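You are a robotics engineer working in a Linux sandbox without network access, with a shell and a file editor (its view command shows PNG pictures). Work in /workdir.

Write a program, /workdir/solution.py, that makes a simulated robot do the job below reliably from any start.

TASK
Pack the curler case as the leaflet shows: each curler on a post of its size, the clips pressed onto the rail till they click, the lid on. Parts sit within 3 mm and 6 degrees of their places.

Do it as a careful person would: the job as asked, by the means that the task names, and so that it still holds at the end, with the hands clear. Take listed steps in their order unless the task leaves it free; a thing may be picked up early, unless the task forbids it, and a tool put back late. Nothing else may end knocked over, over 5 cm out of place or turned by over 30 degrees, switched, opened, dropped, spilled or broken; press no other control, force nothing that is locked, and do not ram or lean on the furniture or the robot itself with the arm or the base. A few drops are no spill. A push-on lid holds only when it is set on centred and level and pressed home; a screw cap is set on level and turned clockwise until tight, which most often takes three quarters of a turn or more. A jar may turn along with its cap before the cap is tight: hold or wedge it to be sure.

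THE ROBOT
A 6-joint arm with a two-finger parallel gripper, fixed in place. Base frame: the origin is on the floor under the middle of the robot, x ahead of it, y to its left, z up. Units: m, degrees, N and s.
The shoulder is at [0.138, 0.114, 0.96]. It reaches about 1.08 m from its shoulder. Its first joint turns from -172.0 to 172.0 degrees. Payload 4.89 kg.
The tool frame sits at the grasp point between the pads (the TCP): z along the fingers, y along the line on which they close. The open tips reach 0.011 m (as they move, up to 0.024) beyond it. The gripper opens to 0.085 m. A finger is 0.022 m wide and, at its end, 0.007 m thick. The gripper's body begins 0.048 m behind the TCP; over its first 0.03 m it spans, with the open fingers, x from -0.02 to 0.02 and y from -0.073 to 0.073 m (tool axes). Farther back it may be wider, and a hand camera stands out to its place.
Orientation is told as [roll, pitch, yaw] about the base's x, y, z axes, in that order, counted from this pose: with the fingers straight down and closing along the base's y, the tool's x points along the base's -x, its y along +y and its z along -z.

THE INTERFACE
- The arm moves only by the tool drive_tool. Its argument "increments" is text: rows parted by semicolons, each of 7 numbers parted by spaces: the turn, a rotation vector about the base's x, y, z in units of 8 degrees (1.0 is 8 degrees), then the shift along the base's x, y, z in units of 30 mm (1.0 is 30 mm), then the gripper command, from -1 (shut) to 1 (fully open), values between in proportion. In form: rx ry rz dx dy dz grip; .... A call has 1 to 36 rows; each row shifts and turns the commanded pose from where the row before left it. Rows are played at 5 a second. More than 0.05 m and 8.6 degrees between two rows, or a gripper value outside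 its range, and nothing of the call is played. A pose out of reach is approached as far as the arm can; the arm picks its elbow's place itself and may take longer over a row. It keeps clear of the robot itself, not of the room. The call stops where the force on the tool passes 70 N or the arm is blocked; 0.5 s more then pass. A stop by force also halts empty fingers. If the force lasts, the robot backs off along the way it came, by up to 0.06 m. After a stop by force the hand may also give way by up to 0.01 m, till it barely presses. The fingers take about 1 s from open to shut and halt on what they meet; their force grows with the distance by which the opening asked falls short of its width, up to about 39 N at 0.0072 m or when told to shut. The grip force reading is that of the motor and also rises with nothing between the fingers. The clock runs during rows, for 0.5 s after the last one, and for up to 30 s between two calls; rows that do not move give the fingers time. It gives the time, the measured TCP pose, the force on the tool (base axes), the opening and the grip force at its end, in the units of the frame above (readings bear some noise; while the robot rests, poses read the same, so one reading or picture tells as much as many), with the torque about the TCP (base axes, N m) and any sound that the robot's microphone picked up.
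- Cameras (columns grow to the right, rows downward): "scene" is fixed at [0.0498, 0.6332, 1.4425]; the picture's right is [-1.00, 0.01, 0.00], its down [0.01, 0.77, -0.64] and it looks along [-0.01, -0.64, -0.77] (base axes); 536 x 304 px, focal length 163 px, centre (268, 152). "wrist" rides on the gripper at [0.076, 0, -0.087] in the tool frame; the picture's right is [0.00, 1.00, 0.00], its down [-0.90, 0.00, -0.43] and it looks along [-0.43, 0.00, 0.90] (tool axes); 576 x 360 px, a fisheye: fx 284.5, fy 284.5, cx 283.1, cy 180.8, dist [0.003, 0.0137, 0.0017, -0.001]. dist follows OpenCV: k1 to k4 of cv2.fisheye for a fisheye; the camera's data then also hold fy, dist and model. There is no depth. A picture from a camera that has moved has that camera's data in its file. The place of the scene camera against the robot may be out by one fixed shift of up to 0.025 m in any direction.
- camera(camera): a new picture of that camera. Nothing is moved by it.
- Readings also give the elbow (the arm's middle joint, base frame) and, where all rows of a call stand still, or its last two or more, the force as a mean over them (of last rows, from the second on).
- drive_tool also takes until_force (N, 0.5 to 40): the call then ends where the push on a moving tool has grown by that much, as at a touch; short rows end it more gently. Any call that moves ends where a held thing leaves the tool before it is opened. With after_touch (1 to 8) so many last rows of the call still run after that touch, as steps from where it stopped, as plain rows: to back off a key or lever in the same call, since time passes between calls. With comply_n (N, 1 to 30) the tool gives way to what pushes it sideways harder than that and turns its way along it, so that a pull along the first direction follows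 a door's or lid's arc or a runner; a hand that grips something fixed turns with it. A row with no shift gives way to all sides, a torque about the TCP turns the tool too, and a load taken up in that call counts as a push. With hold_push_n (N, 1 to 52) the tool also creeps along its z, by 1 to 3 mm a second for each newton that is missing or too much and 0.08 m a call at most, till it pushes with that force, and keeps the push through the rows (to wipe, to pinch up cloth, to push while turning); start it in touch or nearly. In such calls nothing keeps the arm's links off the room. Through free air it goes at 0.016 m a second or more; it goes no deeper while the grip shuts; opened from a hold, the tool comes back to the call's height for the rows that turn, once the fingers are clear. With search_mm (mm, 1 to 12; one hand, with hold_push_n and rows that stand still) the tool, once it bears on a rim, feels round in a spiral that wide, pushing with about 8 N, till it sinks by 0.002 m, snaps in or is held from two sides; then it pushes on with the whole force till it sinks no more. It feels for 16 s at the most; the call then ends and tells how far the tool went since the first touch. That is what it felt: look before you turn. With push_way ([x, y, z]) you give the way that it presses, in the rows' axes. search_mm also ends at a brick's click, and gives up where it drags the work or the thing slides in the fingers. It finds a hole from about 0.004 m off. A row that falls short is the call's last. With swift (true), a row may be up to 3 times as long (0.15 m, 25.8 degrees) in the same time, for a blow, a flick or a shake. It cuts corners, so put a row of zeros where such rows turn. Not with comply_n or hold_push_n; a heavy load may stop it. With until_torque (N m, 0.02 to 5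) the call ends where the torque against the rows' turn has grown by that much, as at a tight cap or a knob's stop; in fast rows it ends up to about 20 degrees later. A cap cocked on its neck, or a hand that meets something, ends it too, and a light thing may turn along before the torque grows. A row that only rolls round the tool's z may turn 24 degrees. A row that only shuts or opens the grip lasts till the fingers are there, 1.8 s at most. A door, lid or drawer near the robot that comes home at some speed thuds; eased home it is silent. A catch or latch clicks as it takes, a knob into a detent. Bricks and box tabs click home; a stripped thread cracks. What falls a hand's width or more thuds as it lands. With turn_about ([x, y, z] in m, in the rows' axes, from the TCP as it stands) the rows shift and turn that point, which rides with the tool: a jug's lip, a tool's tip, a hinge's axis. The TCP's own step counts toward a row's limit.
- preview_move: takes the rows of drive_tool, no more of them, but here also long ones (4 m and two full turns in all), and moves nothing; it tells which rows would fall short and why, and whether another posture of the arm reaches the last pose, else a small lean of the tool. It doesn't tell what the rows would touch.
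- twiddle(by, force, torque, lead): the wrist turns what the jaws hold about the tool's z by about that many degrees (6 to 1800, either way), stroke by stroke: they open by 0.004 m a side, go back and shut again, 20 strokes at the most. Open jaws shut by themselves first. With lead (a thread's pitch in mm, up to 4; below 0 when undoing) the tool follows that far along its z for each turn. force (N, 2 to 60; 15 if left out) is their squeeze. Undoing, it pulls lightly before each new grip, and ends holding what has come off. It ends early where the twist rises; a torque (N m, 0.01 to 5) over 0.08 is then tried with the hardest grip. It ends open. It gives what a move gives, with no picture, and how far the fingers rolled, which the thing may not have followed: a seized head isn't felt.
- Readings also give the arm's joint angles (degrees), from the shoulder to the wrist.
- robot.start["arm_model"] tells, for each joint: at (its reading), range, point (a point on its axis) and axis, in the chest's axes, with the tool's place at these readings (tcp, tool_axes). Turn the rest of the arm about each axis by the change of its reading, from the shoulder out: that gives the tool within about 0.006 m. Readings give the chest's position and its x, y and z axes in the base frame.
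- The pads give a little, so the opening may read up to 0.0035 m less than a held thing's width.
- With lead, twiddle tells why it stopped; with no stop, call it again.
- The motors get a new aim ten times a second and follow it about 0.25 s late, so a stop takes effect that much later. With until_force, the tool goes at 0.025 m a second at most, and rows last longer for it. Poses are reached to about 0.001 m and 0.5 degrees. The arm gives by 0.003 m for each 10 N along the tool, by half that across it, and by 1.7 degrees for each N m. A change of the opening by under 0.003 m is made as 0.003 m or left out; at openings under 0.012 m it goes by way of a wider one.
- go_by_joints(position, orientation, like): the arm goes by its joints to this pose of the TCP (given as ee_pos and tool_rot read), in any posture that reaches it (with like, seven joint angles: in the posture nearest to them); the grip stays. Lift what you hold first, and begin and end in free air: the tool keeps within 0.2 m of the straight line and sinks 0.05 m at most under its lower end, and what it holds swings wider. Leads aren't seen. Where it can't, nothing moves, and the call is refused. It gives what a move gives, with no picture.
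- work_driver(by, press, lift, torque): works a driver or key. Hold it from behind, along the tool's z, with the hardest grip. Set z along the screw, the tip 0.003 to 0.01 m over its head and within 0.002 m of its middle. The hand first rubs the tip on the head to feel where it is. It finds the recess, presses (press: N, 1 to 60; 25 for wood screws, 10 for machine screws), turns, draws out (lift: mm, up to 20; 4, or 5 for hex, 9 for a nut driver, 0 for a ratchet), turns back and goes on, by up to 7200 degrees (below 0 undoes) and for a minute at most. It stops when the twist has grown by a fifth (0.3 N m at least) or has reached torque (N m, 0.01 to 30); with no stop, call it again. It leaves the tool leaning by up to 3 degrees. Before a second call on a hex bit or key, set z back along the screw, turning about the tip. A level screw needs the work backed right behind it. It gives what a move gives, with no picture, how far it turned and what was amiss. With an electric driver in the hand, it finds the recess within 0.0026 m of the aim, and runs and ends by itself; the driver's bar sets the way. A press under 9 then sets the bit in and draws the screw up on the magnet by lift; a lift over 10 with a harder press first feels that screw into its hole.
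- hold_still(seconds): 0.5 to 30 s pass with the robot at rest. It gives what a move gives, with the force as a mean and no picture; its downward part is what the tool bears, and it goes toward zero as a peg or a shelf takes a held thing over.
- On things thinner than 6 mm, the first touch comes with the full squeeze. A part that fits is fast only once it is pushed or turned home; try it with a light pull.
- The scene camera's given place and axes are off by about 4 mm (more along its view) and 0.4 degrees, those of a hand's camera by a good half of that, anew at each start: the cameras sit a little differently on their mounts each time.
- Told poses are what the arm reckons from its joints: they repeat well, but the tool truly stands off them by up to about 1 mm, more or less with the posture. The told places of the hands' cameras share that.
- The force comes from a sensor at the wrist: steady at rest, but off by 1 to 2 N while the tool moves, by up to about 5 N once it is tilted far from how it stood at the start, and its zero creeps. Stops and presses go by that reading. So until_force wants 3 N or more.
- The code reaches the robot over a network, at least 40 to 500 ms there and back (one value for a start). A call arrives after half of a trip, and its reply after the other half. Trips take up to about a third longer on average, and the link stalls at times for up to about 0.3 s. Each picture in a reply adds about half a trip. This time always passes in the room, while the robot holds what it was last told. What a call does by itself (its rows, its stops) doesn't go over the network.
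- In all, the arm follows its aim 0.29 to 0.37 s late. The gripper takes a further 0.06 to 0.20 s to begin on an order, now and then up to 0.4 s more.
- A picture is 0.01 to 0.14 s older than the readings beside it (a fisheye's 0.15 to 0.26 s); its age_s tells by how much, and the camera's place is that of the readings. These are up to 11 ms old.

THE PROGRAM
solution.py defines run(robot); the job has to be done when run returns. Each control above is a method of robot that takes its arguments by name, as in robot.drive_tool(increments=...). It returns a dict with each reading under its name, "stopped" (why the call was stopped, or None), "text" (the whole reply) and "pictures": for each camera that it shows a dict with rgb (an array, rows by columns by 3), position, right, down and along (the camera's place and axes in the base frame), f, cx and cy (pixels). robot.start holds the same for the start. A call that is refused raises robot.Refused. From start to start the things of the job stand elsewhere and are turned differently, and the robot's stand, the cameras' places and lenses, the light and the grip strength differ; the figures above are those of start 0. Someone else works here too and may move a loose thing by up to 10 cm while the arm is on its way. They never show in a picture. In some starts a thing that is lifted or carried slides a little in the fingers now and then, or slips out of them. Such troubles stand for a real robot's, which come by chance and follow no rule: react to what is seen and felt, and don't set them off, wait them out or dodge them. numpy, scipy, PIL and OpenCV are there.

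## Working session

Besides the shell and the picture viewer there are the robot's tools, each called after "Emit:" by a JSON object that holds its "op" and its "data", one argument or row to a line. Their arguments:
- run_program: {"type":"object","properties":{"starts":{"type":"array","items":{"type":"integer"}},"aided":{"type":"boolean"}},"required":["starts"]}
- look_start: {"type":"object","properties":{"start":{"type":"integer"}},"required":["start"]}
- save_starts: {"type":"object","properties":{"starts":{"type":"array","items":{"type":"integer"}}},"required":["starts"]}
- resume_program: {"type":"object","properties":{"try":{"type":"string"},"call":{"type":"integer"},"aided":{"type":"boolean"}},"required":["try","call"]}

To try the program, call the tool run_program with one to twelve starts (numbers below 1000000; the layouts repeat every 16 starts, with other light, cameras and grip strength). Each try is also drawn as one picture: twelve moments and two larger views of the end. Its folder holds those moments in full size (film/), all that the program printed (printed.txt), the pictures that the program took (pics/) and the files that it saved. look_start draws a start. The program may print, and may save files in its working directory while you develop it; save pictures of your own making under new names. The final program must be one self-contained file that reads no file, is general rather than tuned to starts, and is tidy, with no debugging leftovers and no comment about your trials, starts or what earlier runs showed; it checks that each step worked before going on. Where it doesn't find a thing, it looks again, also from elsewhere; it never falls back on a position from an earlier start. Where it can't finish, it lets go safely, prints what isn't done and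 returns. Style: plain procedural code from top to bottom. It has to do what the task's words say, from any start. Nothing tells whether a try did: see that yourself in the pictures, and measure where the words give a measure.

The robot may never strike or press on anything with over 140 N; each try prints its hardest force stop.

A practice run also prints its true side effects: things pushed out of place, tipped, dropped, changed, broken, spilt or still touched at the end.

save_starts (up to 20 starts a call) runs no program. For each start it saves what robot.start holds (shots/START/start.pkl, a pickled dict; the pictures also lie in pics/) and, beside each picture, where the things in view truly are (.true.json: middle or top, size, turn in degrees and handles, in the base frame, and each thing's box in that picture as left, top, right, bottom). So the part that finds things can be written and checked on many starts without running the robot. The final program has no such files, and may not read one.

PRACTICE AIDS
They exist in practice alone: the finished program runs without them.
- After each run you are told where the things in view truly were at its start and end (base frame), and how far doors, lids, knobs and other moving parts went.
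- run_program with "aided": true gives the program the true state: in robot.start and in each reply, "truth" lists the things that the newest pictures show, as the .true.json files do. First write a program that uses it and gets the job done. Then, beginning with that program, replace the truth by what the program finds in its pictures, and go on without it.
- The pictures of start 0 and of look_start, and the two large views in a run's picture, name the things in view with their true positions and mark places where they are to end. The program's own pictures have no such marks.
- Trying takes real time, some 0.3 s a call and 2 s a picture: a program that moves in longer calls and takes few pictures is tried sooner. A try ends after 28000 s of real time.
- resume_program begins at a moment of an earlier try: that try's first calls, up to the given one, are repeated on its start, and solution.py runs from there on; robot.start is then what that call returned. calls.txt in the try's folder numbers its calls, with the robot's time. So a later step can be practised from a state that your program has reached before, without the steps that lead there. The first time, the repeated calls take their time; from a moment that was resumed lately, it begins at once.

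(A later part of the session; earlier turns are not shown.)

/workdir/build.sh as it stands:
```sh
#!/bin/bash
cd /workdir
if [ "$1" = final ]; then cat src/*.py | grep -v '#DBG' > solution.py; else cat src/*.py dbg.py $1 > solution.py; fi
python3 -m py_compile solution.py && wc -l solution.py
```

```bash
cd /workdir && cat src/40_move.py src/50_survey.py
```

```text
# ---------------------------------------------------------------- moving

def tool_pose(job):
    rot = Rotation.from_euler("xyz", job.reply["tool_rot"], degrees=True).as_matrix() @ FINGERS_DOWN
    return np.array(job.reply["ee_pos"]), rot


def play(job, rows, **limits):
    """One call of the drive, with the present opening in every row; notes what is heard."""
    grip = min(2 * job.opening / FULL_OPENING - 1, 1)
    text = "; ".join(" ".join(f"{value:.4f}" for value in (*row, grip)) for row in rows)
    job.reply = job.robot.drive_tool(increments=text, **limits)
    job.clicked |= "heard: snap" in job.reply["text"]
    dbg_call(job, len(rows), limits)  #DBG
    return not job.reply["stopped"]


def settle(job):
    """Let the arm come to rest and count further moves from where it then stands."""
    play(job, np.zeros((2, 6)))
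    job.aim = tool_pose(job)


def drive(job, poses, step=0.045, **limits):
    """Go through the poses in straight lines; False if something stopped the arm on the way."""
    rows = []
    for pos, rot in poses:
        spin, shift = Rotation.from_matrix(rot @ job.aim[1].T).as_rotvec(degrees=True), pos - job.aim[0]
        count = int(np.ceil(max(length(spin) / 8.4, length(shift) / step, 0.01)))
        rows += [np.append(spin / 8, shift / 0.03) / count] * count
        job.aim = pos, rot
    went = all(play(job, rows[first:first + 36], **limits) for first in range(0, len(rows), 36))
    if not went:
        job.aim = tool_pose(job)
    return went


def set_fingers(job, opening):
    job.opening = opening
    play(job, np.zeros((2, 6)))


def feel_down(job, pos, force=4):
    """Go slowly to a place below; True if the tool met something before."""
    return not drive(job, [(pos, job.aim[1])], step=0.005, until_force=force)


def lean_and_yaw(rot):
    """A tool rotation as a yaw of the upright hand, followed by a lean (a rotation vector)."""
    axis = np.cross(-UP, rot[:, 2])
    lean = axis / (length(axis) + 1e-12) * np.degrees(np.arctan2(length(axis), -rot[2, 2]))
    upright = Rotation.from_rotvec(-lean, degrees=True).as_matrix() @ rot
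    return lean, bearing(-upright[:, 0])


def glide(job, start, end):
    """Poses from start to end that stay within reach and turn the wrist the way it is free to go."""
    (lean, yaw), (end_lean, end_yaw) = lean_and_yaw(start[1]), lean_and_yaw(end[1])
    first, last = posture(job.arm, *start), posture(job.arm, *end)
    free_way = (last.swing - first.swing) - (last.roll - first.roll)
    twist = free_way + wrap(end_yaw - yaw - free_way)
    count = max(length(end[0] - start[0]) / 0.042, np.hypot(twist, length(end_lean - lean)) / 7.8)
    t = np.linspace(0, 1, int(count) + 2)
    pos = start[0] + np.outer(t, end[0] - start[0])
    rot = Rotation.from_rotvec(lean + np.outer(t, end_lean - lean), degrees=True).as_matrix() @ hand(yaw + t * twist)
    for _ in range(3):
        lacking = np.maximum(0.003 - posture(job.arm, pos, rot).spare, 0)
        pos = pos - lacking[:, None] * heading(bearing(pos - job.arm.shoulder))
    return pos, rot


def moving_balls(job, pos, rot, opening):
    """The balls of the hand and the wrist, with points that fill what the hand holds."""
    points, radii = robot_balls(job, pos, rot, opening)
    if job.held:
        load = placed(job.held.pos, job.held.rot, bulk(job.held.kind))
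        points = np.concatenate([points, placed(pos, rot, load) - SLIDE_ROOM * UP], axis=-2)
        radii = np.append(radii, np.zeros(len(load)))
    return points, radii


def travel(job, pos, rot, opening=None):
    """Rise, cross as low as is safe, and come down to a pose; False if it was not reached."""
    opening = job.opening if opening is None else min(opening, FULL_OPENING)
    (start, start_rot), solids = job.aim, obstacles(job)
    floor = job.table + (SAFE_HEIGHT if not job.held and apart(start, pos) > 0.04 else 0.006)
    for level in min(start[2], pos[2]) + np.arange(0, 0.3, 0.006):
        ends = [at_height(place, max(level, place[2])) for place in (start, pos)]
        path = glide(job, (ends[0], start_rot), (ends[1], rot))
        points, radii = moving_balls(job, *path, opening)
        lowest = (points[..., 2] - radii).min(axis=1)
        if lowest.min() > floor and clearance(solids, points, radii).min() > 0.014:
            break
    if ends[0][2] > start[2] and not drive(job, [(path[0][0], start_rot)] * 2, step=0.03):
        return False
    job.opening = opening
    poses = list(zip(*path))[1:]
    brake = min(max(ends[1][2] + job.table + SAFE_HEIGHT - lowest[-1], pos[2]), ends[1][2])
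    if brake < ends[1][2]:
        poses += [poses[-1]] * 2 + [(at_height(pos, brake), rot)]
    went = drive(job, poses) and (brake < pos[2] + 0.001 or not feel_down(job, pos, 6))
    settle(job)
    dbg_arrive(job, pos, rot, went)  #DBG
    return went and length(job.aim[0] - pos) < 0.005 and angle_between(job.aim[1], rot) < 3


# ---------------------------------------------------------------- looking

def look(job):
    """A picture from the hand's camera, with its true pose and its blind spots."""
    picture = job.robot.camera(camera="wrist")["pictures"]["wrist"]
    dbg_picture(job, picture)  #DBG
    pos, rot = tool_pose(job)
    view = apply_mount(make_view(dict(picture, position=pos + rot @ CAMERA_PLACE)), job.mount)
    balls = hand_balls(job.reply["finger_gap"])
    view.blind = blind_spots(view, placed(pos, rot, balls[:, :3]), balls[:, 3])
    if job.held:
        view.blind |= widened(paint(view, shape(job.held.kind), pos + rot @ job.held.pos, rot @ job.held.rot), 10)
    return view


def look_from(job, cameras, rots, extra=0):
    """Take a picture from the least awkward of these camera places; None if none can be reached."""
    pos = cameras - rots @ CAMERA_PLACE
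    opening = job.opening if job.held else FULL_OPENING
    cost = pose_cost(job, pos, rots, opening, least=0.02, lowest=SAFE_HEIGHT) + extra
    best = cost.argmin()
    return look(job) if cost[best] < np.inf and travel(job, pos[best], rots[best], opening) else None


def look_at(job, point, distance, yaws=ALL_YAWS, leans=(-30, -15, 0, 15), unlike=()):
    """A picture of a point, from farther off if need be, and from other places than the views given."""
    rots, farther = pairs(hand(*pairs(yaws, leans)), np.array([0, 0.1]))
    cameras = point - (distance + farther[:, None]) * (rots @ CAMERA_AIM)
    repeats = sum(length(cameras - view.pos) < 0.11 for view in unlike)
    return look_from(job, cameras, rots, 30 * farther + 2 * repeats)


# ---------------------------------------------------------------- survey

def table_from_dots(first, second):
    """The table's height at which two pictures agree best on the curlers' dots, and how many agree."""
    heights = USUAL_TABLE + np.arange(-0.15, 0.15, 0.002)
    twins = [(a, b) for size, a, _ in find_dots(first) for other, b, _ in find_dots(second) if size == other]
    if not twins:
        return USUAL_TABLE, 0
    pixels = np.array(twins)
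    gaps = [apart(on_level(first, pixels[:, 0], z), on_level(second, pixels[:, 1], z)) for z in heights + CURLER_HEIGHT]
    agree = np.exp(-(np.array(gaps) / 0.012) ** 2).sum(axis=1)
    return heights[agree.argmax()], agree.max()


def calibrate(job, views):
    """Fit the camera's true mount and the table's height to the dots that several pictures show."""
    sights = [(index, size, pixel) for index, view in enumerate(views) for size, pixel, _ in find_dots(view)]
    index, sizes, pixels = map(np.array, zip(*sights))
    for tolerance in (0.018, 0.006):
        places = np.array([on_level(views[i], pixel, job.table + CURLER_HEIGHT) for i, pixel in zip(index, pixels)])
        same = (apart(places[:, None], places) < tolerance) & (sizes[:, None] == sizes)
        used = np.flatnonzero(same.sum(axis=1) >= 3)
        leaders, dot = np.unique(same[used].argmax(axis=1), return_inverse=True)
        if len(leaders) < 4:
            raise RuntimeError("too few curlers were seen to calibrate the camera")

        def misses(v):
            points = np.column_stack([v[7:].reshape(-1, 2), np.full(len(leaders), v[6] + CURLER_HEIGHT)])[dot]
            errors = [project(apply_mount(view, v[:6]), points[index[used] == i]) - pixels[used[index[used] == i]]
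                      for i, view in enumerate(views)]
            return np.append(np.concatenate(errors), v[:6] * 30)

        fit = least_squares(misses, np.concatenate([job.mount, [job.table], places[leaders, :2].ravel()]),
                            loss="cauchy", f_scale=0.5, x_scale=0.001)
        job.mount, job.table = fit.x[:6], fit.x[6]
        for view in views:
            apply_mount(view, job.mount)
    dbg("calibrated", len(used), len(leaders), job.mount * 1000, job.table, np.median(np.abs(fit.fun)))  #DBG
    return np.column_stack([fit.x[7:].reshape(-1, 2), np.full(len(leaders), job.table)])


def likely_places(job):
    """Where to look for the curlers: where the scene camera shows their colours, then all round."""
    scene = make_view(job.robot.start["pictures"]["scene"])
    pixels = np.argwhere(scene.masks["large"] | scene.masks["medium"])[:, ::-1]
    places = on_level(scene, pixels, USUAL_TABLE + CURLER_HEIGHT)
    places = places[np.abs(apart(places, job.arm.shoulder) - 0.62) < 0.33]
    ahead = bearing(job.aim[0] - job.arm.shoulder)
    bearings = [wrap(ahead + change) for change in (0, 40, -40, 80, -80)]
    around = [at_height(job.arm.shoulder + 0.55 * heading(way), USUAL_TABLE + CURLER_HEIGHT)
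              for way in bearings if abs(way) < 120]
    return ([np.median(places, axis=0)] if len(places) > 30 else []) + around


def find_curlers(job):
    """Find the curlers from high up, then calibrate on them from several sides; gives the pictures."""
    for aim in likely_places(job):
        job.ground = list(aim + 0.15 * heading(ALL_YAWS))
        ahead = bearing(aim - job.arm.shoulder)
        views = [look_at(job, aim, 0.4, [ahead + change], (0, -10, -20)) for change in (40, -40)]
        if all(views):
            job.table, agreeing = table_from_dots(*views)
            dbg("aim", aim, job.table, agreeing)  #DBG
            if agreeing > 3:
                break
        job.table = USUAL_TABLE
    else:
        raise RuntimeError("no curlers were found")
    tops = [on_level(views[1], pixel, job.table + CURLER_HEIGHT) for _, pixel, _ in find_dots(views[1])]
    middle = np.median(tops, axis=0)
    aim = middle - 0.04 * heading(ahead)
    for change, lean, distance in ((-90, 0, 0.22), (-30, 30, 0.26), (0, -20, 0.24), (60, 10, 0.3), (100, 0, 0.22)):
        views.append(look_at(job, aim, distance, ahead + change + np.array([-15, 0, 15]), (lean, lean - 10)))
    views = [view for view in views if view]
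    job.ground = list(calibrate(job, views))
    return views


def view_case(job, guess, attempt=0):
    """A picture from over the case; later attempts are made from other places."""
    across = bearing(guess.rot[:, 1])
    yaws, leans = pairs(across + np.array([0, 180]) + (0, 20, -20)[attempt % 3], (10, 0, -8))
    cameras = guess.pos + UP * (DECK_Z + 0.27 + 0.02 * attempt) - heading(yaws) * (0.06 - 0.002 * leans)[:, None]
    return look_from(job, cameras, hand(yaws, leans))


def locate_case(job, guess):
    """Measure the case from straight above, wherever it now stands; gives the picture or None."""
    for attempt in range(4):
        view = view_case(job, guess, attempt)
        if not view:
            view = look_at(job, guess.pos, 0.45)
        case = view and (fit_case(view, guess) or fit_case(view, guess_case(view, job.table, guess.pos)))
        dbg("case", case and (case.pos * 1000, bearing(case.rot[:, 0])))  #DBG
        if case and apart(case.pos, guess.pos) < 0.03 and angle_between(case.rot, guess.rot) < 30:
            job.case = case
            job.ground += list(placed(case.pos, case.rot, slab(CASE_HALF[0], (-CASE_HALF[1], 0), (CASE_HALF[1], 0))))
            for part in job.seated:
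                part.pos, part.rot = in_case(case, *part.place), case.rot
            return view
        if case:
            guess = case
            job.ground += list(placed(case.pos, case.rot, slab(0.12, (-0.09, 0), (0.09, 0))))
    return None


def missing(job, kind):
    return sum(part.kind == kind and part.sure for part in job.parts + job.seated) < NEEDED[kind]


def look_for_parts(job, views, point, distance, leans=(-30, -15, 0, 15)):
    """Add a picture from a new place to the views, and note the parts in it."""
    view = look_at(job, point, distance, leans=leans, unlike=views)
    if view:
        note_parts(job, view)
        views.append(view)


def examine(job, kind, spot):
    """Look at a place closely from three sides and note the part there, however it lies; gives the views."""
    views = []
    for _ in range(3):
        look_for_parts(job, views, spot, 0.3, (10, -20))
        if not missing(job, kind):
            return views
    spot = likeliest_spot(job, views, kind)
    stray = spot is not None and fit_stray(job, views, kind, spot)
    if stray:
        job.parts.append(stray)
        job.ground.append(stray.pos)
    return views


def search(job, kind):
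    """Look from more and more places until all parts of a kind are accounted for."""
    tour = [(0, 0), (-0.3, 0), (0.3, 0), (-0.45, -0.1), (0.45, -0.1), (0, -0.15), (0, 0.15), (-0.3, 0.2), (0.3, 0.2),
            (-0.6, 0), (0.6, 0)]
    views, visited, examined = [], [], []
    for _ in range(24):
        if not missing(job, kind):
            job.parts = [part for part in job.parts if part.sure or part.kind != kind]
            return
        doubtful = [part.pos for part in job.parts if part.kind == kind and not part.sure
                    and sum(apart(part.pos, spot) < 0.03 for spot in visited) < 2]
        spot = likeliest_spot(job, views, kind, examined) if views and not doubtful else None
        dbg("search", kind, doubtful[:1], spot, len(tour))  #DBG
        if doubtful:
            visited.append(doubtful[0])
            look_for_parts(job, views, doubtful[0], 0.3)
        elif spot is not None:
            examined.append(spot)
            views += examine(job, kind, spot)
        elif tour:
            look_for_parts(job, views, in_case(job.case, *tour.pop(0), 0), 0.42)


def survey(job):
    """Calibrate, then find the case and everything that goes into it."""
    views = find_curlers(job)
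    middle = np.mean(job.ground, axis=0)
    ahead = bearing(middle - job.arm.shoulder)
    for attempt in range(5):
        if attempt:
            aside = (0.3 if attempt % 2 else -0.3) * heading(ahead + 90) - 0.1 * (attempt // 3) * heading(ahead)
            views = [look_at(job, middle + aside, 0.45) or views[0]] + views
        guess = max((guess_case(view, job.table, middle) for view in views[:3]), key=lambda case: case.score)
        dbg("guess", guess.pos, bearing(guess.rot[:, 0]), guess.score)  #DBG
        if guess.score < 14:
            continue
        job.ground += list(placed(guess.pos, guess.rot, slab(0.12, (-0.09, 0), (0.09, 0))))
        view = locate_case(job, guess)
        if view:
            break
    else:
        raise RuntimeError("the case was not found")
    for view in views + [view]:
        note_parts(job, view)
    dbg_parts(job)  #DBG
    for kind in NEEDED:
        search(job, kind)
```

```bash
cd /workdir && cat src/60_handle.py src/70_pack.py
```

```text
# ---------------------------------------------------------------- taking and putting down
# A part is taken to "pack" it, to "tip" it a quarter turn, to "move" it to a better place on the
# table, or (the lid) to "draw" it within reach.

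def upright(part):
    return part.rot[2, 2] > 0.9


def closing_lines(part, purpose):
    """The bearings along which the fingers can close on a part, each with its width and length there."""
    size, any_way = 2 * HALF_SIZE[part.kind], purpose in ("move", "draw")
    if part.kind in SIZES and abs(part.rot[2, 2]) > 0.9:
        return [(np.arange(0, 180, 15), size[0], 0)]
    if part.kind in SIZES:
        axis = bearing(part.rot[:, 2:].T)
        return [(axis + 90, size[0], size[2])] + [(axis, size[2], 0)] * int(any_way and abs(part.rot[2, 2]) < 0.3)
    axes = (1,) if part.kind == "lid" or purpose == "pack" else (1, 0, 2) if any_way else (1, 0)
    return [(bearing(part.rot.T[[axis]]), size[axis], size[0] if axis else size[1])
            for axis in axes if abs(part.rot[2, axis]) < 0.65]


def grasps(part, purpose):
    """The grasps that serve a purpose, in groups that share an opening."""
    corners, standing = placed(part.pos, part.rot, np.concatenate(shape(part.kind))), abs(part.rot[2, 2]) > 0.9
    leans = np.arange(-60, 61, 10)
    if purpose == "tip":
        leans = np.array([-45, -38, -30, 45, 52, 60])
    elif purpose == "pack" and part.kind != "lid":
        leans = np.array([0] if part.kind == "clip" else [0, -15, -30])
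    depth = 0.006 if part.stray else 0.012 if part.kind == "lid" or not standing else 0.004 - 0.005 * (purpose == "pack")
    variants = [(0, 0, 0.016)]
    if purpose in ("move", "draw"):
        variants = list(product(range(-36, 37, 12), (0, -0.3, 0.3), (0.016, 0.007)))
    for (across, width, span), (skew, shift, room) in product(closing_lines(part, purpose), variants):
        if shift and not span or skew and len(across) > 1:
            continue
        yaw, lean = pairs(np.append(across - 90, across + 90) + skew, leans)
        if purpose == "tip" and not standing:
            from_top = lean * (heading(yaw) @ part.rot[:, 2]) > 0
            yaw, lean = yaw[from_top], lean[from_top]
        rot = hand(yaw, lean)
        tips = part.pos + 0.008 * rot[..., 2] + shift * span * heading(yaw - skew)
        tips[:, 2] = np.maximum(part.pos[2] - depth, corners[:, 2].min() + 0.0025 + 0.011 * np.abs(rot[:, 2, 0]))
        yield Record(pos=tips - tip_reach(width) * rot[..., 2], rot=rot, lean=lean, skew=skew, width=width,
                     opening=min(np.ptp(corners @ heading(across[0] + skew)) + room, FULL_OPENING),
                     extra=30 * width + abs(skew) / 8 + 3 * abs(shift) + 300 * (0.016 - room))


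def best_grasp(job, part, purpose, keep=None):
    """The least awkward grasp, or the one nearest to the rotation to keep; None if there is none."""
    best, lowest = None, 0.008 + LID_HEIGHT * (part.kind == "lid")
    for group in grasps(part, purpose):
        cost = pose_cost(job, group.pos, group.rot, group.opening, but=part, lowest=lowest) + group.extra
        for failed in job.failed:
            cost += 3 * (length(group.pos - failed.pos) < 0.025) * (angle_between(group.rot, failed.rot) < 25)
        if keep is not None:
            cost += angle_between(group.rot, keep)
        index = cost.argmin()
        if cost[index] < (best.cost if best else np.inf):
            best = Record(pos=group.pos[index], rot=group.rot[index], lean=group.lean[index], cost=cost[index],
                          width=group.width, opening=group.opening, skew=group.skew, purpose=purpose, part=part)
    return best


def holding(job):
    return job.reply["finger_gap"] > 0.004


def let_go(job, room):
    set_fingers(job, job.reply["finger_gap"] + room)
    job.held = None


def seen_again(job, part):
    """Look at a part from where the hand is; False unless it is there and still rests the same way."""
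    view, before = look(job), part.rot[2].copy()
    if part.stray or part.place:
        return not vanished(view, part)
    view.blind |= widened(covered(view, [other for other in job.parts if other is not part and other.sure and (
        other.kind == part.kind or length(other.pos - view.pos) < length(part.pos - view.pos))]), 2)
    note_parts(job, view)
    turned = np.abs(np.abs(part.rot[2]) - np.abs(before)).max() if part.kind == "clip" else 0
    return part.seen_from is view.pos and turned + abs(part.rot[2, 2] - before[2]) < 0.5


def take(job, grasp):
    """Look at a part again from just above it and grasp it; False if it changed or is not held."""
    part, lift = grasp.part, 0.045 if grasp.part.kind == "lid" else 0.06
    if not travel(job, grasp.pos + lift * UP, grasp.rot, max(grasp.opening, 0.06)):
        return False
    seen = seen_again(job, part)
    dbg("take", part.kind, grasp.purpose, "lean", grasp.lean, "skew", grasp.skew, "w", grasp.width, "cost %.2f" % grasp.cost, seen, part.pos * 1000, part.rot[:, 2], "STRAY" * part.stray)  #DBG
    grasp = seen and best_grasp(job, part, grasp.purpose, keep=grasp.rot)
    if not grasp or angle_between(grasp.rot, job.aim[1]) > 16:
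        return False
    job.opening = grasp.opening
    drive(job, [(at_height(grasp.pos, job.aim[0][2]), grasp.rot)] * 3)
    if feel_down(job, grasp.pos) and job.aim[0][2] > grasp.pos[2] + 0.004:
        dbg("touched on the way down", job.aim[0] - grasp.pos)  #DBG
        return False
    set_fingers(job, 0)
    pos, rot = tool_pose(job)
    job.held = Record(kind=part.kind, pos=(part.pos - pos) @ rot * (1, 0, 1), width=job.reply["finger_gap"],
                      rot=grasp.rot.T @ turn("z", grasp.skew) @ part.rot, lean=grasp.lean)
    dbg("grasped", job.reply["finger_gap"], job.reply["finger_force"], (pos - grasp.pos) * 1000)  #DBG
    if not holding(job) or grasp.purpose in ("pack", "tip") and abs(job.held.width - grasp.width + 0.001) > 0.004:
        let_go(job, 0.016)
        return False
    forget(job, part)
    return True


def note_loss(job):
    """The part has slipped out of the fingers; it is to be looked for below the hand."""
    held, (pos, rot) = job.held, job.aim
    on_case = over_case(job, pos, length(bulk(held.kind)).max())
    height = job.table + on_case * (DECK_Z + CURLER_HEIGHT) + rests(held.kind)[0][1]
    spin = turn("z", bearing((rot @ held.rot)[:, 0]))
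    dbg("LOST", held.kind, job.reply["finger_gap"], pos, on_case)  #DBG
    look(job)  #DBG
    job.parts.append(new_part(held.kind, at_height(pos + rot @ held.pos, height), spin, sure=False))
    job.held = None


def free_spots(job, margin):
    """Places on the table, among those where things have stood, with this much room round them."""
    spots = level_grid(job.case.pos, job.table + 0.01, 0.7, 0.035).reshape(-1, 3)
    spots = spots[(beyond(job.ground, spots) < 0) & (apart(spots, job.arm.shoulder) < 0.88)]
    return spots[clearance(obstacles(job), spots[:, None], margin) > 0] * (1, 1, 0)


def set_down(job, lean):
    """Put the held part on the table with the tool at this lean, where its next grasp is easy."""
    if not holding(job):
        return note_loss(job)
    held, rot = job.held, hand(0, lean)
    model = new_part(held.kind, UP * (job.table - (bulk(held.kind) @ (rot @ held.rot)[2]).min()), rot @ held.rot)
    margin = 0.175 if held.kind == "lid" else 0.05
    spots, yaws = pairs(free_spots(job, margin), ALL_YAWS[::2])
    spins = turn("z", yaws)
    pos = spots + spins @ (model.pos - rot @ held.pos)
    cost = pose_cost(job, pos, spins @ rot, held.width + 0.012, least=0.006)
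    cost += 4 * apart(spots, job.aim[0]) + 20 * np.maximum(beyond(job.ground, spots) + margin, 0)
    chosen = np.argsort(cost)[:400]
    cost = cost[chosen]
    for group in list(grasps(model, "pack" if upright(model) else "tip"))[:1]:
        step = max(len(group.pos) // 5, 1)
        cost = cost + np.min([pose_cost(job, spots[chosen] + spins[chosen] @ place, spins[chosen] @ way,
                                        group.opening, least=0.006).clip(0, 20)
                              for place, way in zip(group.pos[::step], group.rot[::step])], axis=0)
    if not np.isfinite(cost).any():
        raise RuntimeError("there is no room to put a part down")
    best = chosen[cost.argmin()]
    dbg("set down", spots[best], yaws[best], lean, "cost %.2f" % cost.min())  #DBG
    if travel(job, pos[best] + (SLIDE_ROOM + 0.004) * UP, spins[best] @ rot):
        feel_down(job, pos[best] - 0.008 * UP, 3)
        settle(job)
        dbg("down at", (job.aim[0] - pos[best]) * 1000, job.reply["ft_force"])  #DBG
    if not holding(job):
        return note_loss(job)
    let_go(job, 0.012)
    stable = np.abs(model.rot[2]).max() > 0.99 and length(job.aim[0] - pos[best]) < 0.004
    job.parts.append(new_part(held.kind, spots[best] + model.pos, spins[best] @ model.rot, sure=stable))


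def inward(job):
    """The level direction across the case that points to the robot's side."""
    return job.case.rot[:, 1] * np.sign((job.arm.shoulder - job.case.pos) @ job.case.rot[:, 1])


def draw_nearer(job, lid):
    """Slide the held lid over the table towards the robot."""
    shift = 0.055 * inward(job) + 0.025 * heading(bearing(job.arm.shoulder - lid.pos))
    drive(job, [(job.aim[0] + shift + 0.001 * UP, job.aim[1])], step=0.005, until_force=12)
    let_go(job, 0.03)
    job.parts.append(new_part("lid", lid.pos + shift, lid.rot, sure=False))


def plan_part(job, part):
    """The grasp that brings a part a step nearer to being packed, or None."""
    if part.stray:
        return best_grasp(job, part, "move")
    direct = best_grasp(job, part, "pack" if upright(part) else "tip")
    if direct and direct.cost < 6:
        return direct
    detour = best_grasp(job, part, "draw" if part.kind == "lid" else "move")
    if detour:
        detour.cost += 4
    return min(filter(None, (direct, detour)), key=lambda grasp: grasp.cost, default=None)


def plan_step(job, kind):
    """The next grasp: of a stray, else of a part of this kind, else of what hems such a part in."""
    parts = [part for part in job.parts if part.stray] or [part for part in job.parts if part.kind == kind and part.sure]
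    options = list(filter(None, [plan_part(job, part) for part in parts]))
    if options:
        return min(options, key=lambda grasp: grasp.cost)
    for part in parts:
        others = [other for other in job.parts + job.seated
                  if other is not part and other.sure and not (other.place and other.kind == "clip")]
        gaps = [apart(placed(other.pos, other.rot, bulk(other.kind)), part.pos).min() for other in others]
        for index in np.argsort(gaps):
            grasp = gaps[index] < 0.07 and best_grasp(job, others[index], "move")
            if grasp:
                dbg("NOTE clearing", others[index].kind, others[index].pos)  #DBG
                return grasp
    raise RuntimeError(f"no {NAMES[kind]} was found within reach")


# ---------------------------------------------------------------- packing

def places_for(kind):
    """Where the parts of a kind belong, in the case's frame."""
    if kind in SIZES:
        return [(x, POST_Y[kind], DECK_Z + CURLER_HEIGHT / 2) for x in POST_X]
    if kind == "clip":
        return [(x, RAIL_Y, DECK_Z + HALF_SIZE["clip"][2]) for x in SLOT_X]
    return [(0, 0, LEDGE_Z + LID_HEIGHT + HALF_SIZE["lid"][2])]


def free_places(job, kind):
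    return [place for place in places_for(kind) if place not in [part.place for part in job.seated]]


def in_place(job, kind, place):
    return new_part(kind, in_case(job.case, *place), job.case.rot, place=place)


def shows_seated(view, part, expected):
    """Whether a picture shows a curler or clip at its place; as expected if the place is hidden."""
    drawn = silhouette(view, part)
    if not drawn.any() or view.blind[drawn].mean() > 0.1:
        return expected
    if part.kind == "clip":
        return view.masks["clip"][drawn].mean() > 0.25
    top = part.pos + UP * CURLER_HEIGHT / 2
    coloured = sample(view, view.masks[part.kind], top + 0.009 * heading(ALL_YAWS)).mean() > 0.7
    return coloured and (expected or shows_dot(view, top))


def check_case(job):
    """Measure the case anew, see which parts sit in it, and note the loose ones round it."""
    view = locate_case(job, job.case)
    if not view:
        raise RuntimeError("the case is no longer in sight")
    filled_places = [part.place for part in job.seated]
    parts = [in_place(job, size, place) for size in SIZES for place in places_for(size)]
    parts += [part for part in job.seated if part.kind == "clip"]
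    job.seated = [part for part in parts if shows_seated(view, part, part.place in filled_places)]
    if set(filled_places) != {part.place for part in job.seated}: dbg("SEATED CHANGED", set(filled_places) - {part.place for part in job.seated}, {part.place for part in job.seated} - set(filled_places))  #DBG
    note_parts(job, view)


def case_unmoved(job, view):
    """Whether a picture shows the deck's edges, or the curlers under the lid, where they last were.

    A doubt that a new measurement of the case has not borne out is not raised twice.
    """
    if job.held.kind == "lid":
        dbg("dots", sum(shows_dot(view, part.pos + UP * CURLER_HEIGHT / 2) for part in job.seated))  #DBG
        shown = sum(shows_dot(view, part.pos + UP * CURLER_HEIGHT / 2) for part in job.seated) >= 3
    else:
        _, _, offsets = deck_edge_offsets(view, job.case, 0.004)
        dbg("edges", len(offsets), np.sum(np.abs(offsets) < 0.0015), np.median(offsets) * 1000 if len(offsets) else 0)  #DBG
        shown = np.sum(np.abs(offsets) < 0.002) > max(10, 0.6 * len(offsets))
    cleared = job.doubted and apart(job.doubted.pos, job.case.pos) < 0.002
    job.doubted = None if shown or cleared else job.case
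    if not shown: dbg("NOTE case doubted", bool(cleared))  #DBG
    return not job.doubted


def packing_pose(job, place):
    """The least awkward tool pose that brings the held part to a place in the case, or None."""
    held = job.held
    yaws = ALL_YAWS if held.kind in SIZES else np.array([0, 180])
    rots = job.case.rot @ turn("z", yaws + bearing(held.rot[1]) - 90) @ held.rot.T
    pos = in_case(job.case, *place) - rots @ held.pos
    cost = pose_cost(job, pos, rots, held.width + 0.005, least=-0.003)
    return (pos[cost.argmin()], rots[cost.argmin()]) if cost.min() < np.inf else None


def bring_over(job, place, height):
    """Carry the held part to this height over its place; gives the tool's pose for the place, or None."""
    for _ in range(3):
        pose = packing_pose(job, place)
        if not pose or not travel(job, pose[0] + height * UP, pose[1]) or not holding(job):
            return None
        if case_unmoved(job, look(job)):
            drive(job, [(pose[0] + height * UP, pose[1])] * 2)
            return pose
        if job.held.kind == "lid":
            break
        check_case(job)
    return None


def slide_home(job, pose):
    """Lower the held part to its place, a little harder where it catches; gives how high it stopped."""
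    if not pose:
        return np.inf
    for force in (5, 8, 12):
        met = feel_down(job, pose[0] - 0.003 * UP, force)
        dbg("down", job.held.kind, met, (job.reply["ee_pos"] - pose[0]) * 1000, job.reply["ft_force"], job.reply["finger_gap"])  #DBG
        if not met or job.clicked or not holding(job) or job.aim[0][2] < pose[0][2] + 0.004:
            break
    settle(job)
    return job.aim[0][2] - pose[0][2] if holding(job) else np.inf


def seat_curler(job, place):
    """Lower the held curler over its post until it stands on the deck."""
    if slide_home(job, bring_over(job, place, SAFE_HEIGHT + SLIDE_ROOM - DECK_Z)) < LONGEST_SLIDE:
        job.seated.append(in_place(job, job.held.kind, place))
        let_go(job, 0.007)
    else:
        set_down(job, job.held.lean)


def press_home(job, most):
    """Press down in small steps until a click, the given force or a slip, then take the load off."""
    rest, start = job.reply["ft_force"][2], job.reply["ee_pos"][2]
    for _ in range(10):
        if job.clicked or job.reply["ft_force"][2] - rest > most or job.reply["ee_pos"][2] < start - 0.005:
            break
        drive(job, [(job.aim[0] - 0.004 * UP, job.aim[1])] * 2)
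        dbg("press", job.reply["ee_pos"], job.reply["ft_force"], job.reply["finger_gap"], job.clicked)  #DBG
    drive(job, [(at_height(job.aim[0], job.reply["ee_pos"][2]), job.aim[1])])


def press_with_tips(job, part, yaws, most):
    """Press on a part at its place with the shut finger tips; gives how much too high it then stands."""
    pos = part.pos + UP * (HALF_SIZE[part.kind][2] + tip_reach(0))
    rots = job.case.rot @ hand(np.array(yaws))
    rot = rots[pose_cost(job, np.tile(pos, (len(rots), 1)), rots, 0, but=part).argmin()]
    if not travel(job, pos + 0.02 * UP, rot, 0) or not feel_down(job, pos - 0.005 * UP):
        return np.inf
    if job.aim[0][2] < pos[2] + 0.006:
        press_home(job, most)
    dbg("TIPS", part.kind, (job.reply["ee_pos"] - pos) * 1000, job.clicked)  #DBG
    return job.reply["ee_pos"][2] - pos[2]


def seat_clip(job, place):
    """Set the held clip on the rail and press it till it clicks, with the finger tips if the grip is too weak."""
    height = slide_home(job, bring_over(job, place, RAIL_Z - DECK_Z + SLIDE_ROOM + 0.012))
    if holding(job) and (job.clicked or height < 0.007):
        press_home(job, 40)
        let_go(job, 0.007)
    else:
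        set_down(job, job.held.lean)
    clip = in_place(job, "clip", place)
    job.seated.append(clip)
    if not job.clicked:
        view = locate_case(job, job.case)
        too_high = press_with_tips(job, clip, (90, 270), 55) if view and shows_seated(view, clip, False) else np.inf
        if not job.clicked and too_high > 0.0005:
            forget(job, clip)


def lid_is_home(job, lid):
    """Whether the lid is seen over the middle of the case and is felt to be right down."""
    views = []
    for _ in range(2):
        view = look_at(job, lid.pos, 0.28, leans=(15, 0), unlike=views)
        for fit in fit_parts(view, "lid", job.table + LEDGE_Z, view.blind) if view else []:
            dbg("lid seen", (fit.pos - lid.pos) * 1000, wrap(bearing(fit.rot[:, 0]) - bearing(lid.rot[:, 0]), 180), fit.match)  #DBG
            if apart(fit.pos, lid.pos) < 0.006 and abs(fit.rot[:, 0] @ lid.rot[:, 1]) < 0.06:
                return press_with_tips(job, lid, (0, 90, 180, 270), 35) < 0.002
        views += filter(None, [view])
    return False


def seat_lid(job, place):
    """Carry the lid round by the robot's side, lower it over the case and press it home."""
    (pos, rot), front, pose = job.aim, inward(job), packing_pose(job, place)
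    way = front + 0.5 * heading(bearing(job.arm.shoulder - pos))
    before = max((job.case.pos - pos) @ front + 0.04, 0.02) / (way @ front)
    height = SAFE_HEIGHT + SLIDE_ROOM + 0.005 - LEDGE_Z
    detour = [(pos + before * way + 0.015 * UP, rot), (pose[0] + 0.05 * front + height * UP, pose[1])] if pose else []
    for waypoint in detour:
        if holding(job):
            travel(job, *waypoint)
    lid = in_place(job, "lid", place)
    if holding(job) and slide_home(job, bring_over(job, place, height)) < LONGEST_SLIDE:
        let_go(job, 0.016)
        job.parts.append(new_part("lid", lid.pos + LONGEST_SLIDE * UP, lid.rot, sure=False))
    else:
        set_down(job, job.held.lean)
    loose = job.parts.pop()
    job.seated.append(lid)
    if not (apart(loose.pos, lid.pos) < 0.03 and lid_is_home(job, lid)):
        forget(job, lid)
        job.parts.append(loose)


def do_step(job, grasp):
    """Take a part and do with it what the grasp is for; where that fails, its pose is in doubt."""
    part = grasp.part
    if not take(job, grasp):
        job.failed.append(grasp)
        part.sure, part.stray, part.distance = bool(part.place), False, np.inf
    elif grasp.purpose == "pack":
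        job.clicked = False
        seat = seat_curler if part.kind in SIZES else seat_clip if part.kind == "clip" else seat_lid
        seat(job, max(free_places(job, part.kind), key=lambda place: apart(in_case(job.case, *place), job.aim[0])))
    elif grasp.purpose == "draw":
        draw_nearer(job, part)
    else:
        set_down(job, grasp.lean - 90 * np.sign(grasp.lean) * (grasp.purpose == "tip"))


def lid_covers_case(job):
    return any(part.kind == "lid" and over_case(job, part.pos, 0.09) for part in job.parts + job.seated)


def pack(job):
    """Fill the places in the leaflet's order, step by step, checking the case after each step at it."""
    for _ in range(MOST_STEPS):
        kinds = [kind for kind in NEEDED if free_places(job, kind)]
        if not kinds:
            return
        search(job, kinds[0])
        grasp = plan_step(job, kinds[0])
        at_case = grasp.purpose == "pack" or grasp.part.stray or grasp.part.place
        do_step(job, grasp)
        if at_case and not lid_covers_case(job):
            check_case(job)
    raise RuntimeError("too many steps failed")


def withdraw(job):
    """Let go of anything still held and lift the hand clear."""
    if job.held:
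        feel_down(job, at_height(job.aim[0], job.table), 4)
        let_go(job, 0.012)
    pos, rot = job.aim
    drive(job, [(at_height(pos, max(pos[2], job.table + 0.28)), rot)], step=0.03)


def run(robot):
    job = Record(robot=robot, reply=robot.start, arm=measure_arm(robot.start), opening=FULL_OPENING, held=None,
                 mount=np.zeros(6), table=USUAL_TABLE, case=None, parts=[], seated=[], ground=[], failed=[],
                 clicked=False, doubted=None)
    job.aim = tool_pose(job)
    dbg_start(job)  #DBG
    try:
        survey(job)
        pack(job)
        print("The case is packed and its lid is on.")
    except Exception as trouble:
        import traceback; dbg("NOTE", traceback.format_exc())  #DBG
        left = [f"{len(free_places(job, kind))} x {NAMES[kind]}" for kind in NEEDED if free_places(job, kind)]
        print(f"Not finished: {trouble}. Not in place: {', '.join(left)}.")
    withdraw(job)
    dbg_end(job)  #DBG
```

```bash
cd /workdir && cat dbg.py rp.py rq.py resume.py odd.py ed.py; nproc; free -g
```

```text
import pickle, time
np.set_printoptions(linewidth=200, precision=3, suppress=True)
D = Record(job=None, pics=[], calls=0, t0=time.process_time())
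def dbg(*a): print('[%5.1f p%d]' % (D.job.reply['time_s'], len(D.pics)), *a)
def dbg_start(job): D.job = job; D.pics = []
def dbg_call(job, n, limits):
    D.calls += 1
    s = job.reply['stopped']
    if s and 'as much as was asked' not in s: dbg('STOP', s, job.reply['ee_pos'], job.reply['ft_force'])
    h = [l for l in job.reply['text'].splitlines() if l.startswith('heard')]
    if h: dbg('HEARD', h)
def dbg_arrive(job, pos, rot, went):
    e = (job.aim[0] - pos) * 1000; a = angle_between(job.aim[1], rot)
    if not went or length(e) > 1.5 or a > 1: dbg('ARRIVE', went, e, '%.1f' % a, pos, job.reply['joint angles'], job.reply['text'][:150].replace('\n', ' | '))
def dbg_picture(job, p):
    q = {k: v for k, v in p.items() if k != 'rgb'}
    D.pics.append(dict(pic=q, png=cv2.imencode('.png', p['rgb'])[1], reply={k: job.reply[k] for k in ('ee_pos', 'tool_rot', 'finger_gap', 'time_s')},
        arm=dict(vars(job.arm)), mount=job.mount.copy(), table=job.table, case=job.case and dict(vars(job.case)), held=job.held and dict(vars(job.held)),
        seated=[dict(vars(s)) for s in job.seated], parts=[dict(vars(s)) for s in job.parts], ground=list(job.ground)))
def dbg_parts(job):
    dbg('parts', {k: (sum(p.kind == k and p.sure for p in job.parts), sum(p.kind == k for p in job.parts)) for k in NEEDED})
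def dbg_end(job):
    look(job)
    pickle.dump(D.pics, open('pics.pkl', 'wb')); dbg('END calls', D.calls, 'cpu %.0f' % (time.process_time() - D.t0))
import builtins
_log = open('log.txt', 'w')
def dbg(*a):
    builtins.print('[%5.1f p%d]' % (D.job.reply['time_s'], len(D.pics)), *a, file=_log, flush=True)
import pickle,json,os,time,glob,sys
exec(open('/workdir/solution.py').read())
dbg=lambda *a: None
def load(run):
    f=glob.glob(f'/workdir/runs/{run}/pics.pkl')[0]; return pickle.load(open(f,'rb'))
ARM=measure_arm(pickle.load(open('/workdir/shots/3/start.pkl','rb')))
def rec(s): return Record(**{**vars(new_part(s['kind'],s['pos'],s['rot'])),**s})
def state(P,n):
    """job and view of picture n (1-based, as in the log)"""
    e=P[n-1]; p=dict(e['pic']); p['rgb']=cv2.imdecode(e['png'],1)
    job=Record(reply=dict(e['reply'],**{'joint angles':[0]*7}),arm=Record(**e['arm']) if 'arm' in e else ARM,mount=e['mount'] if np.any(e['mount']) else P[-1]['mount'],table=P[-1]['table'],case=e['case'] and Record(**e['case']),held=e['held'] and Record(**e['held']),
        seated=[rec(s) for s in e['seated']],parts=[rec(s) for s in e.get('parts',[])],failed=[],doubted=None,ground=e.get('ground',[]),clicked=False,opening=.085,robot=Record(camera=lambda camera:{'pictures':{'wrist':p}}))
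    job.aim=tool_pose(job)
    global dbg_picture
    dbg_picture=lambda *a: None
    v=look(job); v.rgb=p['rgb']; return job,v
def draw(o,v,part,col=(0,255,0),sc=1):
    for ol in outlines(v,shape(part.kind),part.pos,part.rot): cv2.polylines(o,[np.round(((ol+.5)*sc-.5)*16).astype(np.int32)],True,col,1,cv2.LINE_AA,4)
def held_part(job):
    pos,rot=tool_pose(job); return Record(kind=job.held.kind,pos=pos+rot@job.held.pos,rot=rot@job.held.rot)
def sheet(ims,cols,out='/workdir/v/a.png'):
    h=max(i.shape[0] for i in ims); w=max(i.shape[1] for i in ims); ims=[np.pad(i,((0,h-i.shape[0]),(0,w-i.shape[1]),(0,0))) for i in ims]
    while len(ims)%cols: ims.append(ims[0]*0)
    cv2.imwrite(out,np.vstack([np.hstack(ims[i:i+cols]) for i in range(0,len(ims),cols)])[:,:,::-1])
def label(o,t): cv2.putText(o,str(t),(4,16),0,.55,(255,255,0),1,cv2.LINE_AA); return o
if __name__=='__main__':
    P=load(sys.argv[1]); ims=[]
    for n in map(int,sys.argv[3:]):
        job,v=state(P,n); o=v.rgb.copy()
        if job.held: draw(o,v,held_part(job))
        for q in job.parts: draw(o,v,q,(0,0,255) if q.sure else (255,0,0))
        ims.append(label(o,n))
    sheet(ims,int(sys.argv[2]))
"""rq.py COLS SCALE run:n run:n ... : sheet of pictures from several runs, with the parts found in them"""
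exec(open('/workdir/rp.py').read().split("if __name__")[0])
ims=[]; cache={}
for a in sys.argv[3:]:
    run,n=a.split(':'); 
    if run not in cache: cache[run]=load(run)
    job,v=state(cache[run],int(n)); o=v.rgb.copy()
    if job.held: draw(o,v,held_part(job))
    for q in job.parts: draw(o,v,q,(0,0,255) if q.sure else (255,0,0))
    for q in find_parts(job,v): draw(o,v,q,(0,255,255))
    sc=float(sys.argv[2]); ims.append(label(cv2.resize(o,None,fx=sc,fy=sc,interpolation=cv2.INTER_AREA),a[4:]))
sheet(ims,int(sys.argv[1]))
"""resume.py RUN N [extra.py]: build solution.py so that it goes on from picture N of that run"""
import sys,pickle,glob,base64,os,zlib,re
run,n=sys.argv[1],int(sys.argv[2])
d=glob.glob(f'/workdir/runs/{run}')[0]; P=pickle.load(open(d+'/pics.pkl','rb'))
e={k:v for k,v in P[n-1].items() if k not in('png','pic')}
import numpy as np
def plain(x):
    if isinstance(x,np.ndarray): return ('__a',x.tolist())
    if isinstance(x,np.generic): return x.item()
    if isinstance(x,dict): return {k:plain(v) for k,v in x.items()}
    if isinstance(x,list): return [plain(v) for v in x]
    if isinstance(x,tuple): return tuple(plain(v) for v in x)
    return x
s=int(re.search(r'start(\d+)',run).group(1))
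exec(open('/workdir/solution.py').read().split('import pickle, time')[0])
e['arm']=e.get('arm') or vars(measure_arm(pickle.load(open(f'/workdir/shots/{s}/start.pkl','rb'))))
open('/workdir/x2.py','w').write(f'''
inf=np.inf
def _un(x):
    if isinstance(x,tuple) and x and x[0]=='__a': return np.array(x[1])
    if isinstance(x,dict): return {{k:_un(v) for k,v in x.items()}}
    if isinstance(x,list): return [_un(v) for v in x]
    return x
_E=_un({plain(e)!r})
measure_arm=lambda start: Record(**_E['arm'])
def dbg_start(job):
    D.job=job; D.pics=[]
_start=dbg_start
def survey(job):
    job.mount,job.table,job.case,job.ground=_E['mount'],_E['table'],Record(**_E['case']),_E['ground']
    rec=lambda s: Record(**{{**vars(new_part(s['kind'],s['pos'],s['rot'])),**s}})
    job.seated=[rec(s) for s in _E['seated']]; job.parts=[rec(s) for s in _E['parts']]
    job.held=_E['held'] and Record(**_E['held']); job.opening=0 if job.held else _E['reply']['finger_gap']
    settle(job)
    if not job.held: check_case(job)
'''+(open(sys.argv[3]).read() if len(sys.argv)>3 else ''))
os.system('/workdir/build.sh /workdir/x2.py')
cams=[l.split() for l in open(d+'/calls.txt') if 'camera' in l]
print('picture',n,'is call',cams[n-1],'-> resume at call',int(cams[n-1][0])-1)
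"""odd.py PREFIX [max]: the unusual lines of each log"""
import sys,re,glob
mx=int(sys.argv[2]) if len(sys.argv)>2 else 14
def nums(s): return [float(x) for x in re.findall(r'-?\d+\.?\d*(?:e-?\d+)?',s)]
for d in sorted(glob.glob(f'/workdir/runs/{sys.argv[1]}*'),key=lambda d:int(d.split('start')[1])):
    out=[]; prev=None
    for l in open(d+'/log.txt'):
        l=l.rstrip(); b=l.split('] ',1)[1] if '] ' in l else l; odd=False
        if b.startswith(('LOST','STOP','touched','SEATED','STRAY','case None','NOTE')): odd=True
        if b.startswith('HEARD') and b!="HEARD ['heard: snap']": odd=True
        if b.startswith('ARRIVE'):
            e=nums(re.search(r'\[(.*?)\]',b).group(1)); odd='False' in b[:14] or max(map(abs,e))>4; l=l.split(' time_s')[0][:150]
        if b.startswith('take') and ' False ' in b: odd=True
        if b.startswith('grasped') and nums(b)[0]<0.01: odd=True
        if b.startswith('down at'): odd=abs(nums(b)[2])>4
        elif b.startswith('down'):
            e=nums(re.search(r'\[(.*?)\]',b).group(1)); odd=abs(e[2])>4 and (prev is None or prev[:12]!=b[:12] or abs(nums(re.search(r'\[(.*?)\]',prev).group(1))[2]-e[2])>1)
        if b.startswith('TIPS') and ('clip' in b or abs(nums(b)[2])>1.5): odd=True
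        if b.startswith('case (array'):
            c=nums(b.replace('float64',''))
            if 'last' in dir() and last and ((c[0]-last[0])**2+(c[1]-last[1])**2)**.5>2.5: odd=True; l=l[:14]+' case moved %.1f %.1f %.1f'%(c[0]-last[0],c[1]-last[1],c[3]-last[3])
            last=c
        if b.startswith('calibrated'): last=None
        if odd: out.append(re.sub(r'\s+',' ',l)[:170])
        prev=b if b.startswith('down ') and not b.startswith('down at') else None
    print('==',d.split('/')[-1],open(d+'/printed.txt').read().strip()[:60],l[:40])
    for o in out[:mx]: print('  ',o)
    if len(out)>mx: print('   ...',len(out))
def sub(f,*pairs):
    f='/workdir/src/'+f; s=open(f).read()
    for a,b in zip(pairs[::2],pairs[1::2]):
        assert s.count(a)==1,(f,s.count(a),a); s=s.replace(a,b)
    open(f,'w').write(s)
2
               total        used        free      shared  buff/cache   available
Mem:               3           0           3           0           0           3
Swap:              0           0           0
```

```bash
cd /workdir && ./build.sh && ls runs | tail -30 && head -60 runs/014_start9/log.txt | cut -c1-200
```

```text
1519 solution.py
002_start1
003_start3
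004_start3
005_start3
006_start3
007_start3
009_start3
010_start3
011_start0
011_start11
011_start3
011_start5
012_start0
013_start0
014_start1
014_start10
014_start12
014_start13
014_start14
014_start15
014_start2
014_start4
014_start6
014_start7
014_start8
014_start9
[  8.8 p2] aim [ 0.604 -0.187  0.81 ] 0.7420000000000001 8.989416285682482
[ 24.7 p7] calibrated 60 11 [-0.837 -1.138 -3.985  0.208  2.661 -4.387] 0.7400296638096847 0.08596872516237397
[ 24.7 p7] guess [0.725 0.049 0.74 ] -90.00000000000001 49.084846
[ 29.1 p8] case (array([729.896,  49.122, 740.03 ]), np.float64(-89.74957277169878))
[ 29.1 p8] parts {'large': (4, 4), 'medium': (4, 4), 'small': (4, 4), 'clip': (2, 5), 'lid': (0, 1)}
[ 35.3 p9] parts {'large': (4, 4), 'medium': (4, 4), 'small': (4, 4), 'clip': (5, 6), 'lid': (1, 1)}
[ 38.3 p10] parts {'large': (4, 4), 'medium': (4, 4), 'small': (4, 4), 'clip': (6, 6), 'lid': (1, 1)}
[ 46.7 p11] take large pack lean 0 skew 0 w 0.041 cost 1.47 True [ 560.369 -258.35   770.03 ] [0. 0. 1.]
[ 53.1 p11] grasped 0.0405 38.0 [ 0.231  0.35  -0.176]
[ 60.4 p11] ARRIVE True [ 0.289  0.854 -1.5  ] 0.3 [0.796 0.146 0.916] [0.9, 39.4, 0.0, 70.2, 109.3, 89.8, -44.5] time_s: 60.4 | ee_pos: [0.7959, 0.1464, 0.9148] | tool_rot: [0.3, 0.0, 45.4] | ft_forc
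[ 60.4 p12] edges 101 99 0.5542948748100902
[ 65.7 p12] down large False [ 0.389  0.354 -0.   ] [-0.9, 0.7, 3.3] 0.0405
[ 71.6 p13] case (array([730.225,  49.288, 740.03 ]), np.float64(-89.75372691944207))
[ 77.7 p14] take large pack lean 0 skew 0 w 0.041 cost 1.79 True [ 700.227 -153.522  770.03 ] [0. 0. 1.]
[ 84.0 p14] grasped 0.0405 38.1 [0.773 0.922 0.024]
[ 90.5 p15] edges 102 99 0.06407814307399468
[ 96.1 p15] down large True [-0.082  0.127  1.197] [-0.7, 0.9, 0.4] 0.0405
[101.6 p16] case (array([729.882,  49.221, 740.03 ]), np.float64(-89.79832527929366))
[107.5 p17] take large pack lean 0 skew 0 w 0.041 cost 1.86 False [905.101  60.33  770.03 ] [0. 0. 1.]
[118.0 p19] take large pack lean -30 skew 0 w 0.041 cost 3.55 True [ 965.297 -359.302  770.03 ] [0. 0. 1.]
[124.4 p19] grasped 0.04 37.7 [ 0.18  -0.368  0.331]
[129.4 p20] edges 30 28 0.18176296820035565
[135.1 p20] down large True [ 0.311  0.001 -0.063] [0.2, 2.1, 0.6] 0.04
[140.6 p21] case (array([730.458,  49.233, 740.03 ]), np.float64(-89.77871032139277))
[146.4 p22] take large pack lean 0 skew 0 w 0.041 cost 2.23 True [909.14  141.212 770.03 ] [0. 0. 1.]
[152.8 p22] grasped 0.0405 37.7 [ 0.06   0.488 -0.176]
[158.3 p23] edges 71 66 -0.15282248798227863
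[163.5 p23] down large False [ 0.206  0.277 -0.099] [-1.3, 0.8, 3.0] 0.0405
[169.0 p24] case (array([730.406,  49.368, 740.03 ]), np.float64(-89.7181553251813))
[174.9 p25] take medium pack lean 0 skew 0 w 0.034 cost 1.46 True [ 633.33 -151.15  770.03] [0. 0. 1.]
[181.4 p25] grasped 0.0336 38.6 [-0.13  -0.15   0.263]
[186.6 p26] edges 98 95 -0.07336698535665499
[192.2 p26] down medium True [ 0.246  0.174 -0.   ] [-0.8, -0.1, 0.5] 0.0336
[197.5 p27] case (array([730.171,  49.129, 740.03 ]), np.float64(-89.69498029100576))
[204.6 p28] take medium pack lean 0 skew 0 w 0.034 cost 1.58 True [ 543.704 -126.679  770.03 ] [0. 0. 1.]
[210.8 p28] grasped 0.0328 38.4 [-0.004 -0.121  0.263]
[215.8 p29] edges 89 87 0.1278064761972178
[221.1 p29] down medium False [ 0.494 -0.332 -0.1  ] [-1.3, 0.5, 2.8] 0.0328
[226.2 p30] case (array([730.497,  49.052, 740.03 ]), np.float64(-89.67333627717943))
[232.1 p31] take medium pack lean 0 skew 0 w 0.034 cost 1.57 True [568.418 -61.775 770.03 ] [0. 0. 1.]
[238.6 p31] grasped 0.0332 38.6 [0.782 0.075 0.263]
[243.1 p32] edges 90 84 0.7337033679355898
[248.6 p32] down medium True [0.388 0.526 0.004] [-0.6, 1.0, 0.4] 0.0332
[253.9 p33] case (array([730.378,  49.208, 740.03 ]), np.float64(-89.73956964325396))
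[261.1 p34] take medium pack lean -15 skew 0 w 0.034 cost 1.91 True [ 649.507 -366.969  770.03 ] [0. 0. 1.]
[267.5 p34] grasped 0.0328 39.1 [ 0.193 -0.093 -1.043]
[272.6 p34] ARRIVE True [ 0.59   0.758 -1.386] 0.6 [ 0.74  -0.044  0.915] [-11.9, 27.3, 0.0, 95.4, 135.4, 98.4, 32.3] time_s: 272.6 | ee_pos: [0.7406, -0.0432, 0.9141] | tool_rot: [-0.2, -15.2, -45.2]
[272.6 p35] edges 41 40 0.10218374544964236
[278.2 p35] down medium True [0.19  0.058 0.014] [-1.3, 0.2, 0.6] 0.0328
[284.0 p36] case (array([730.461,  49.294, 740.03 ]), np.float64(-89.73017844778666))
[290.4 p37] take small pack lean 0 skew 0 w 0.027 cost 1.01 True [ 675.932 -231.893  770.03 ] [0. 0. 1.]
[296.6 p37] grasped 0.026 38.9 [0.068 0.193 0.155]
[301.9 p38] edges 91 87 -0.06734896599798622
[307.4 p38] down small True [ 0.259  0.268 -0.099] [-0.6, 0.6, 0.1] 0.026
[312.4 p39] case (array([730.242,  49.231, 740.03 ]), np.float64(-89.6794557164038))
[318.2 p40] take small pack lean 0 skew 0 w 0.027 cost 1.08 True [554.852  -2.574 770.03 ] [0. 0. 1.]
[325.5 p40] grasped 0.026 38.6 [-0.252  0.674 -0.645]
[329.3 p41] edges 100 96 -0.07199736188742477
[334.6 p41] down small False [ 0.158  0.348 -2.001] [0.0, 0.8, -0.1] 0.026
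[339.7 p42] case (array([730.529,  49.027, 740.03 ]), np.float64(-89.69688949042327))
```

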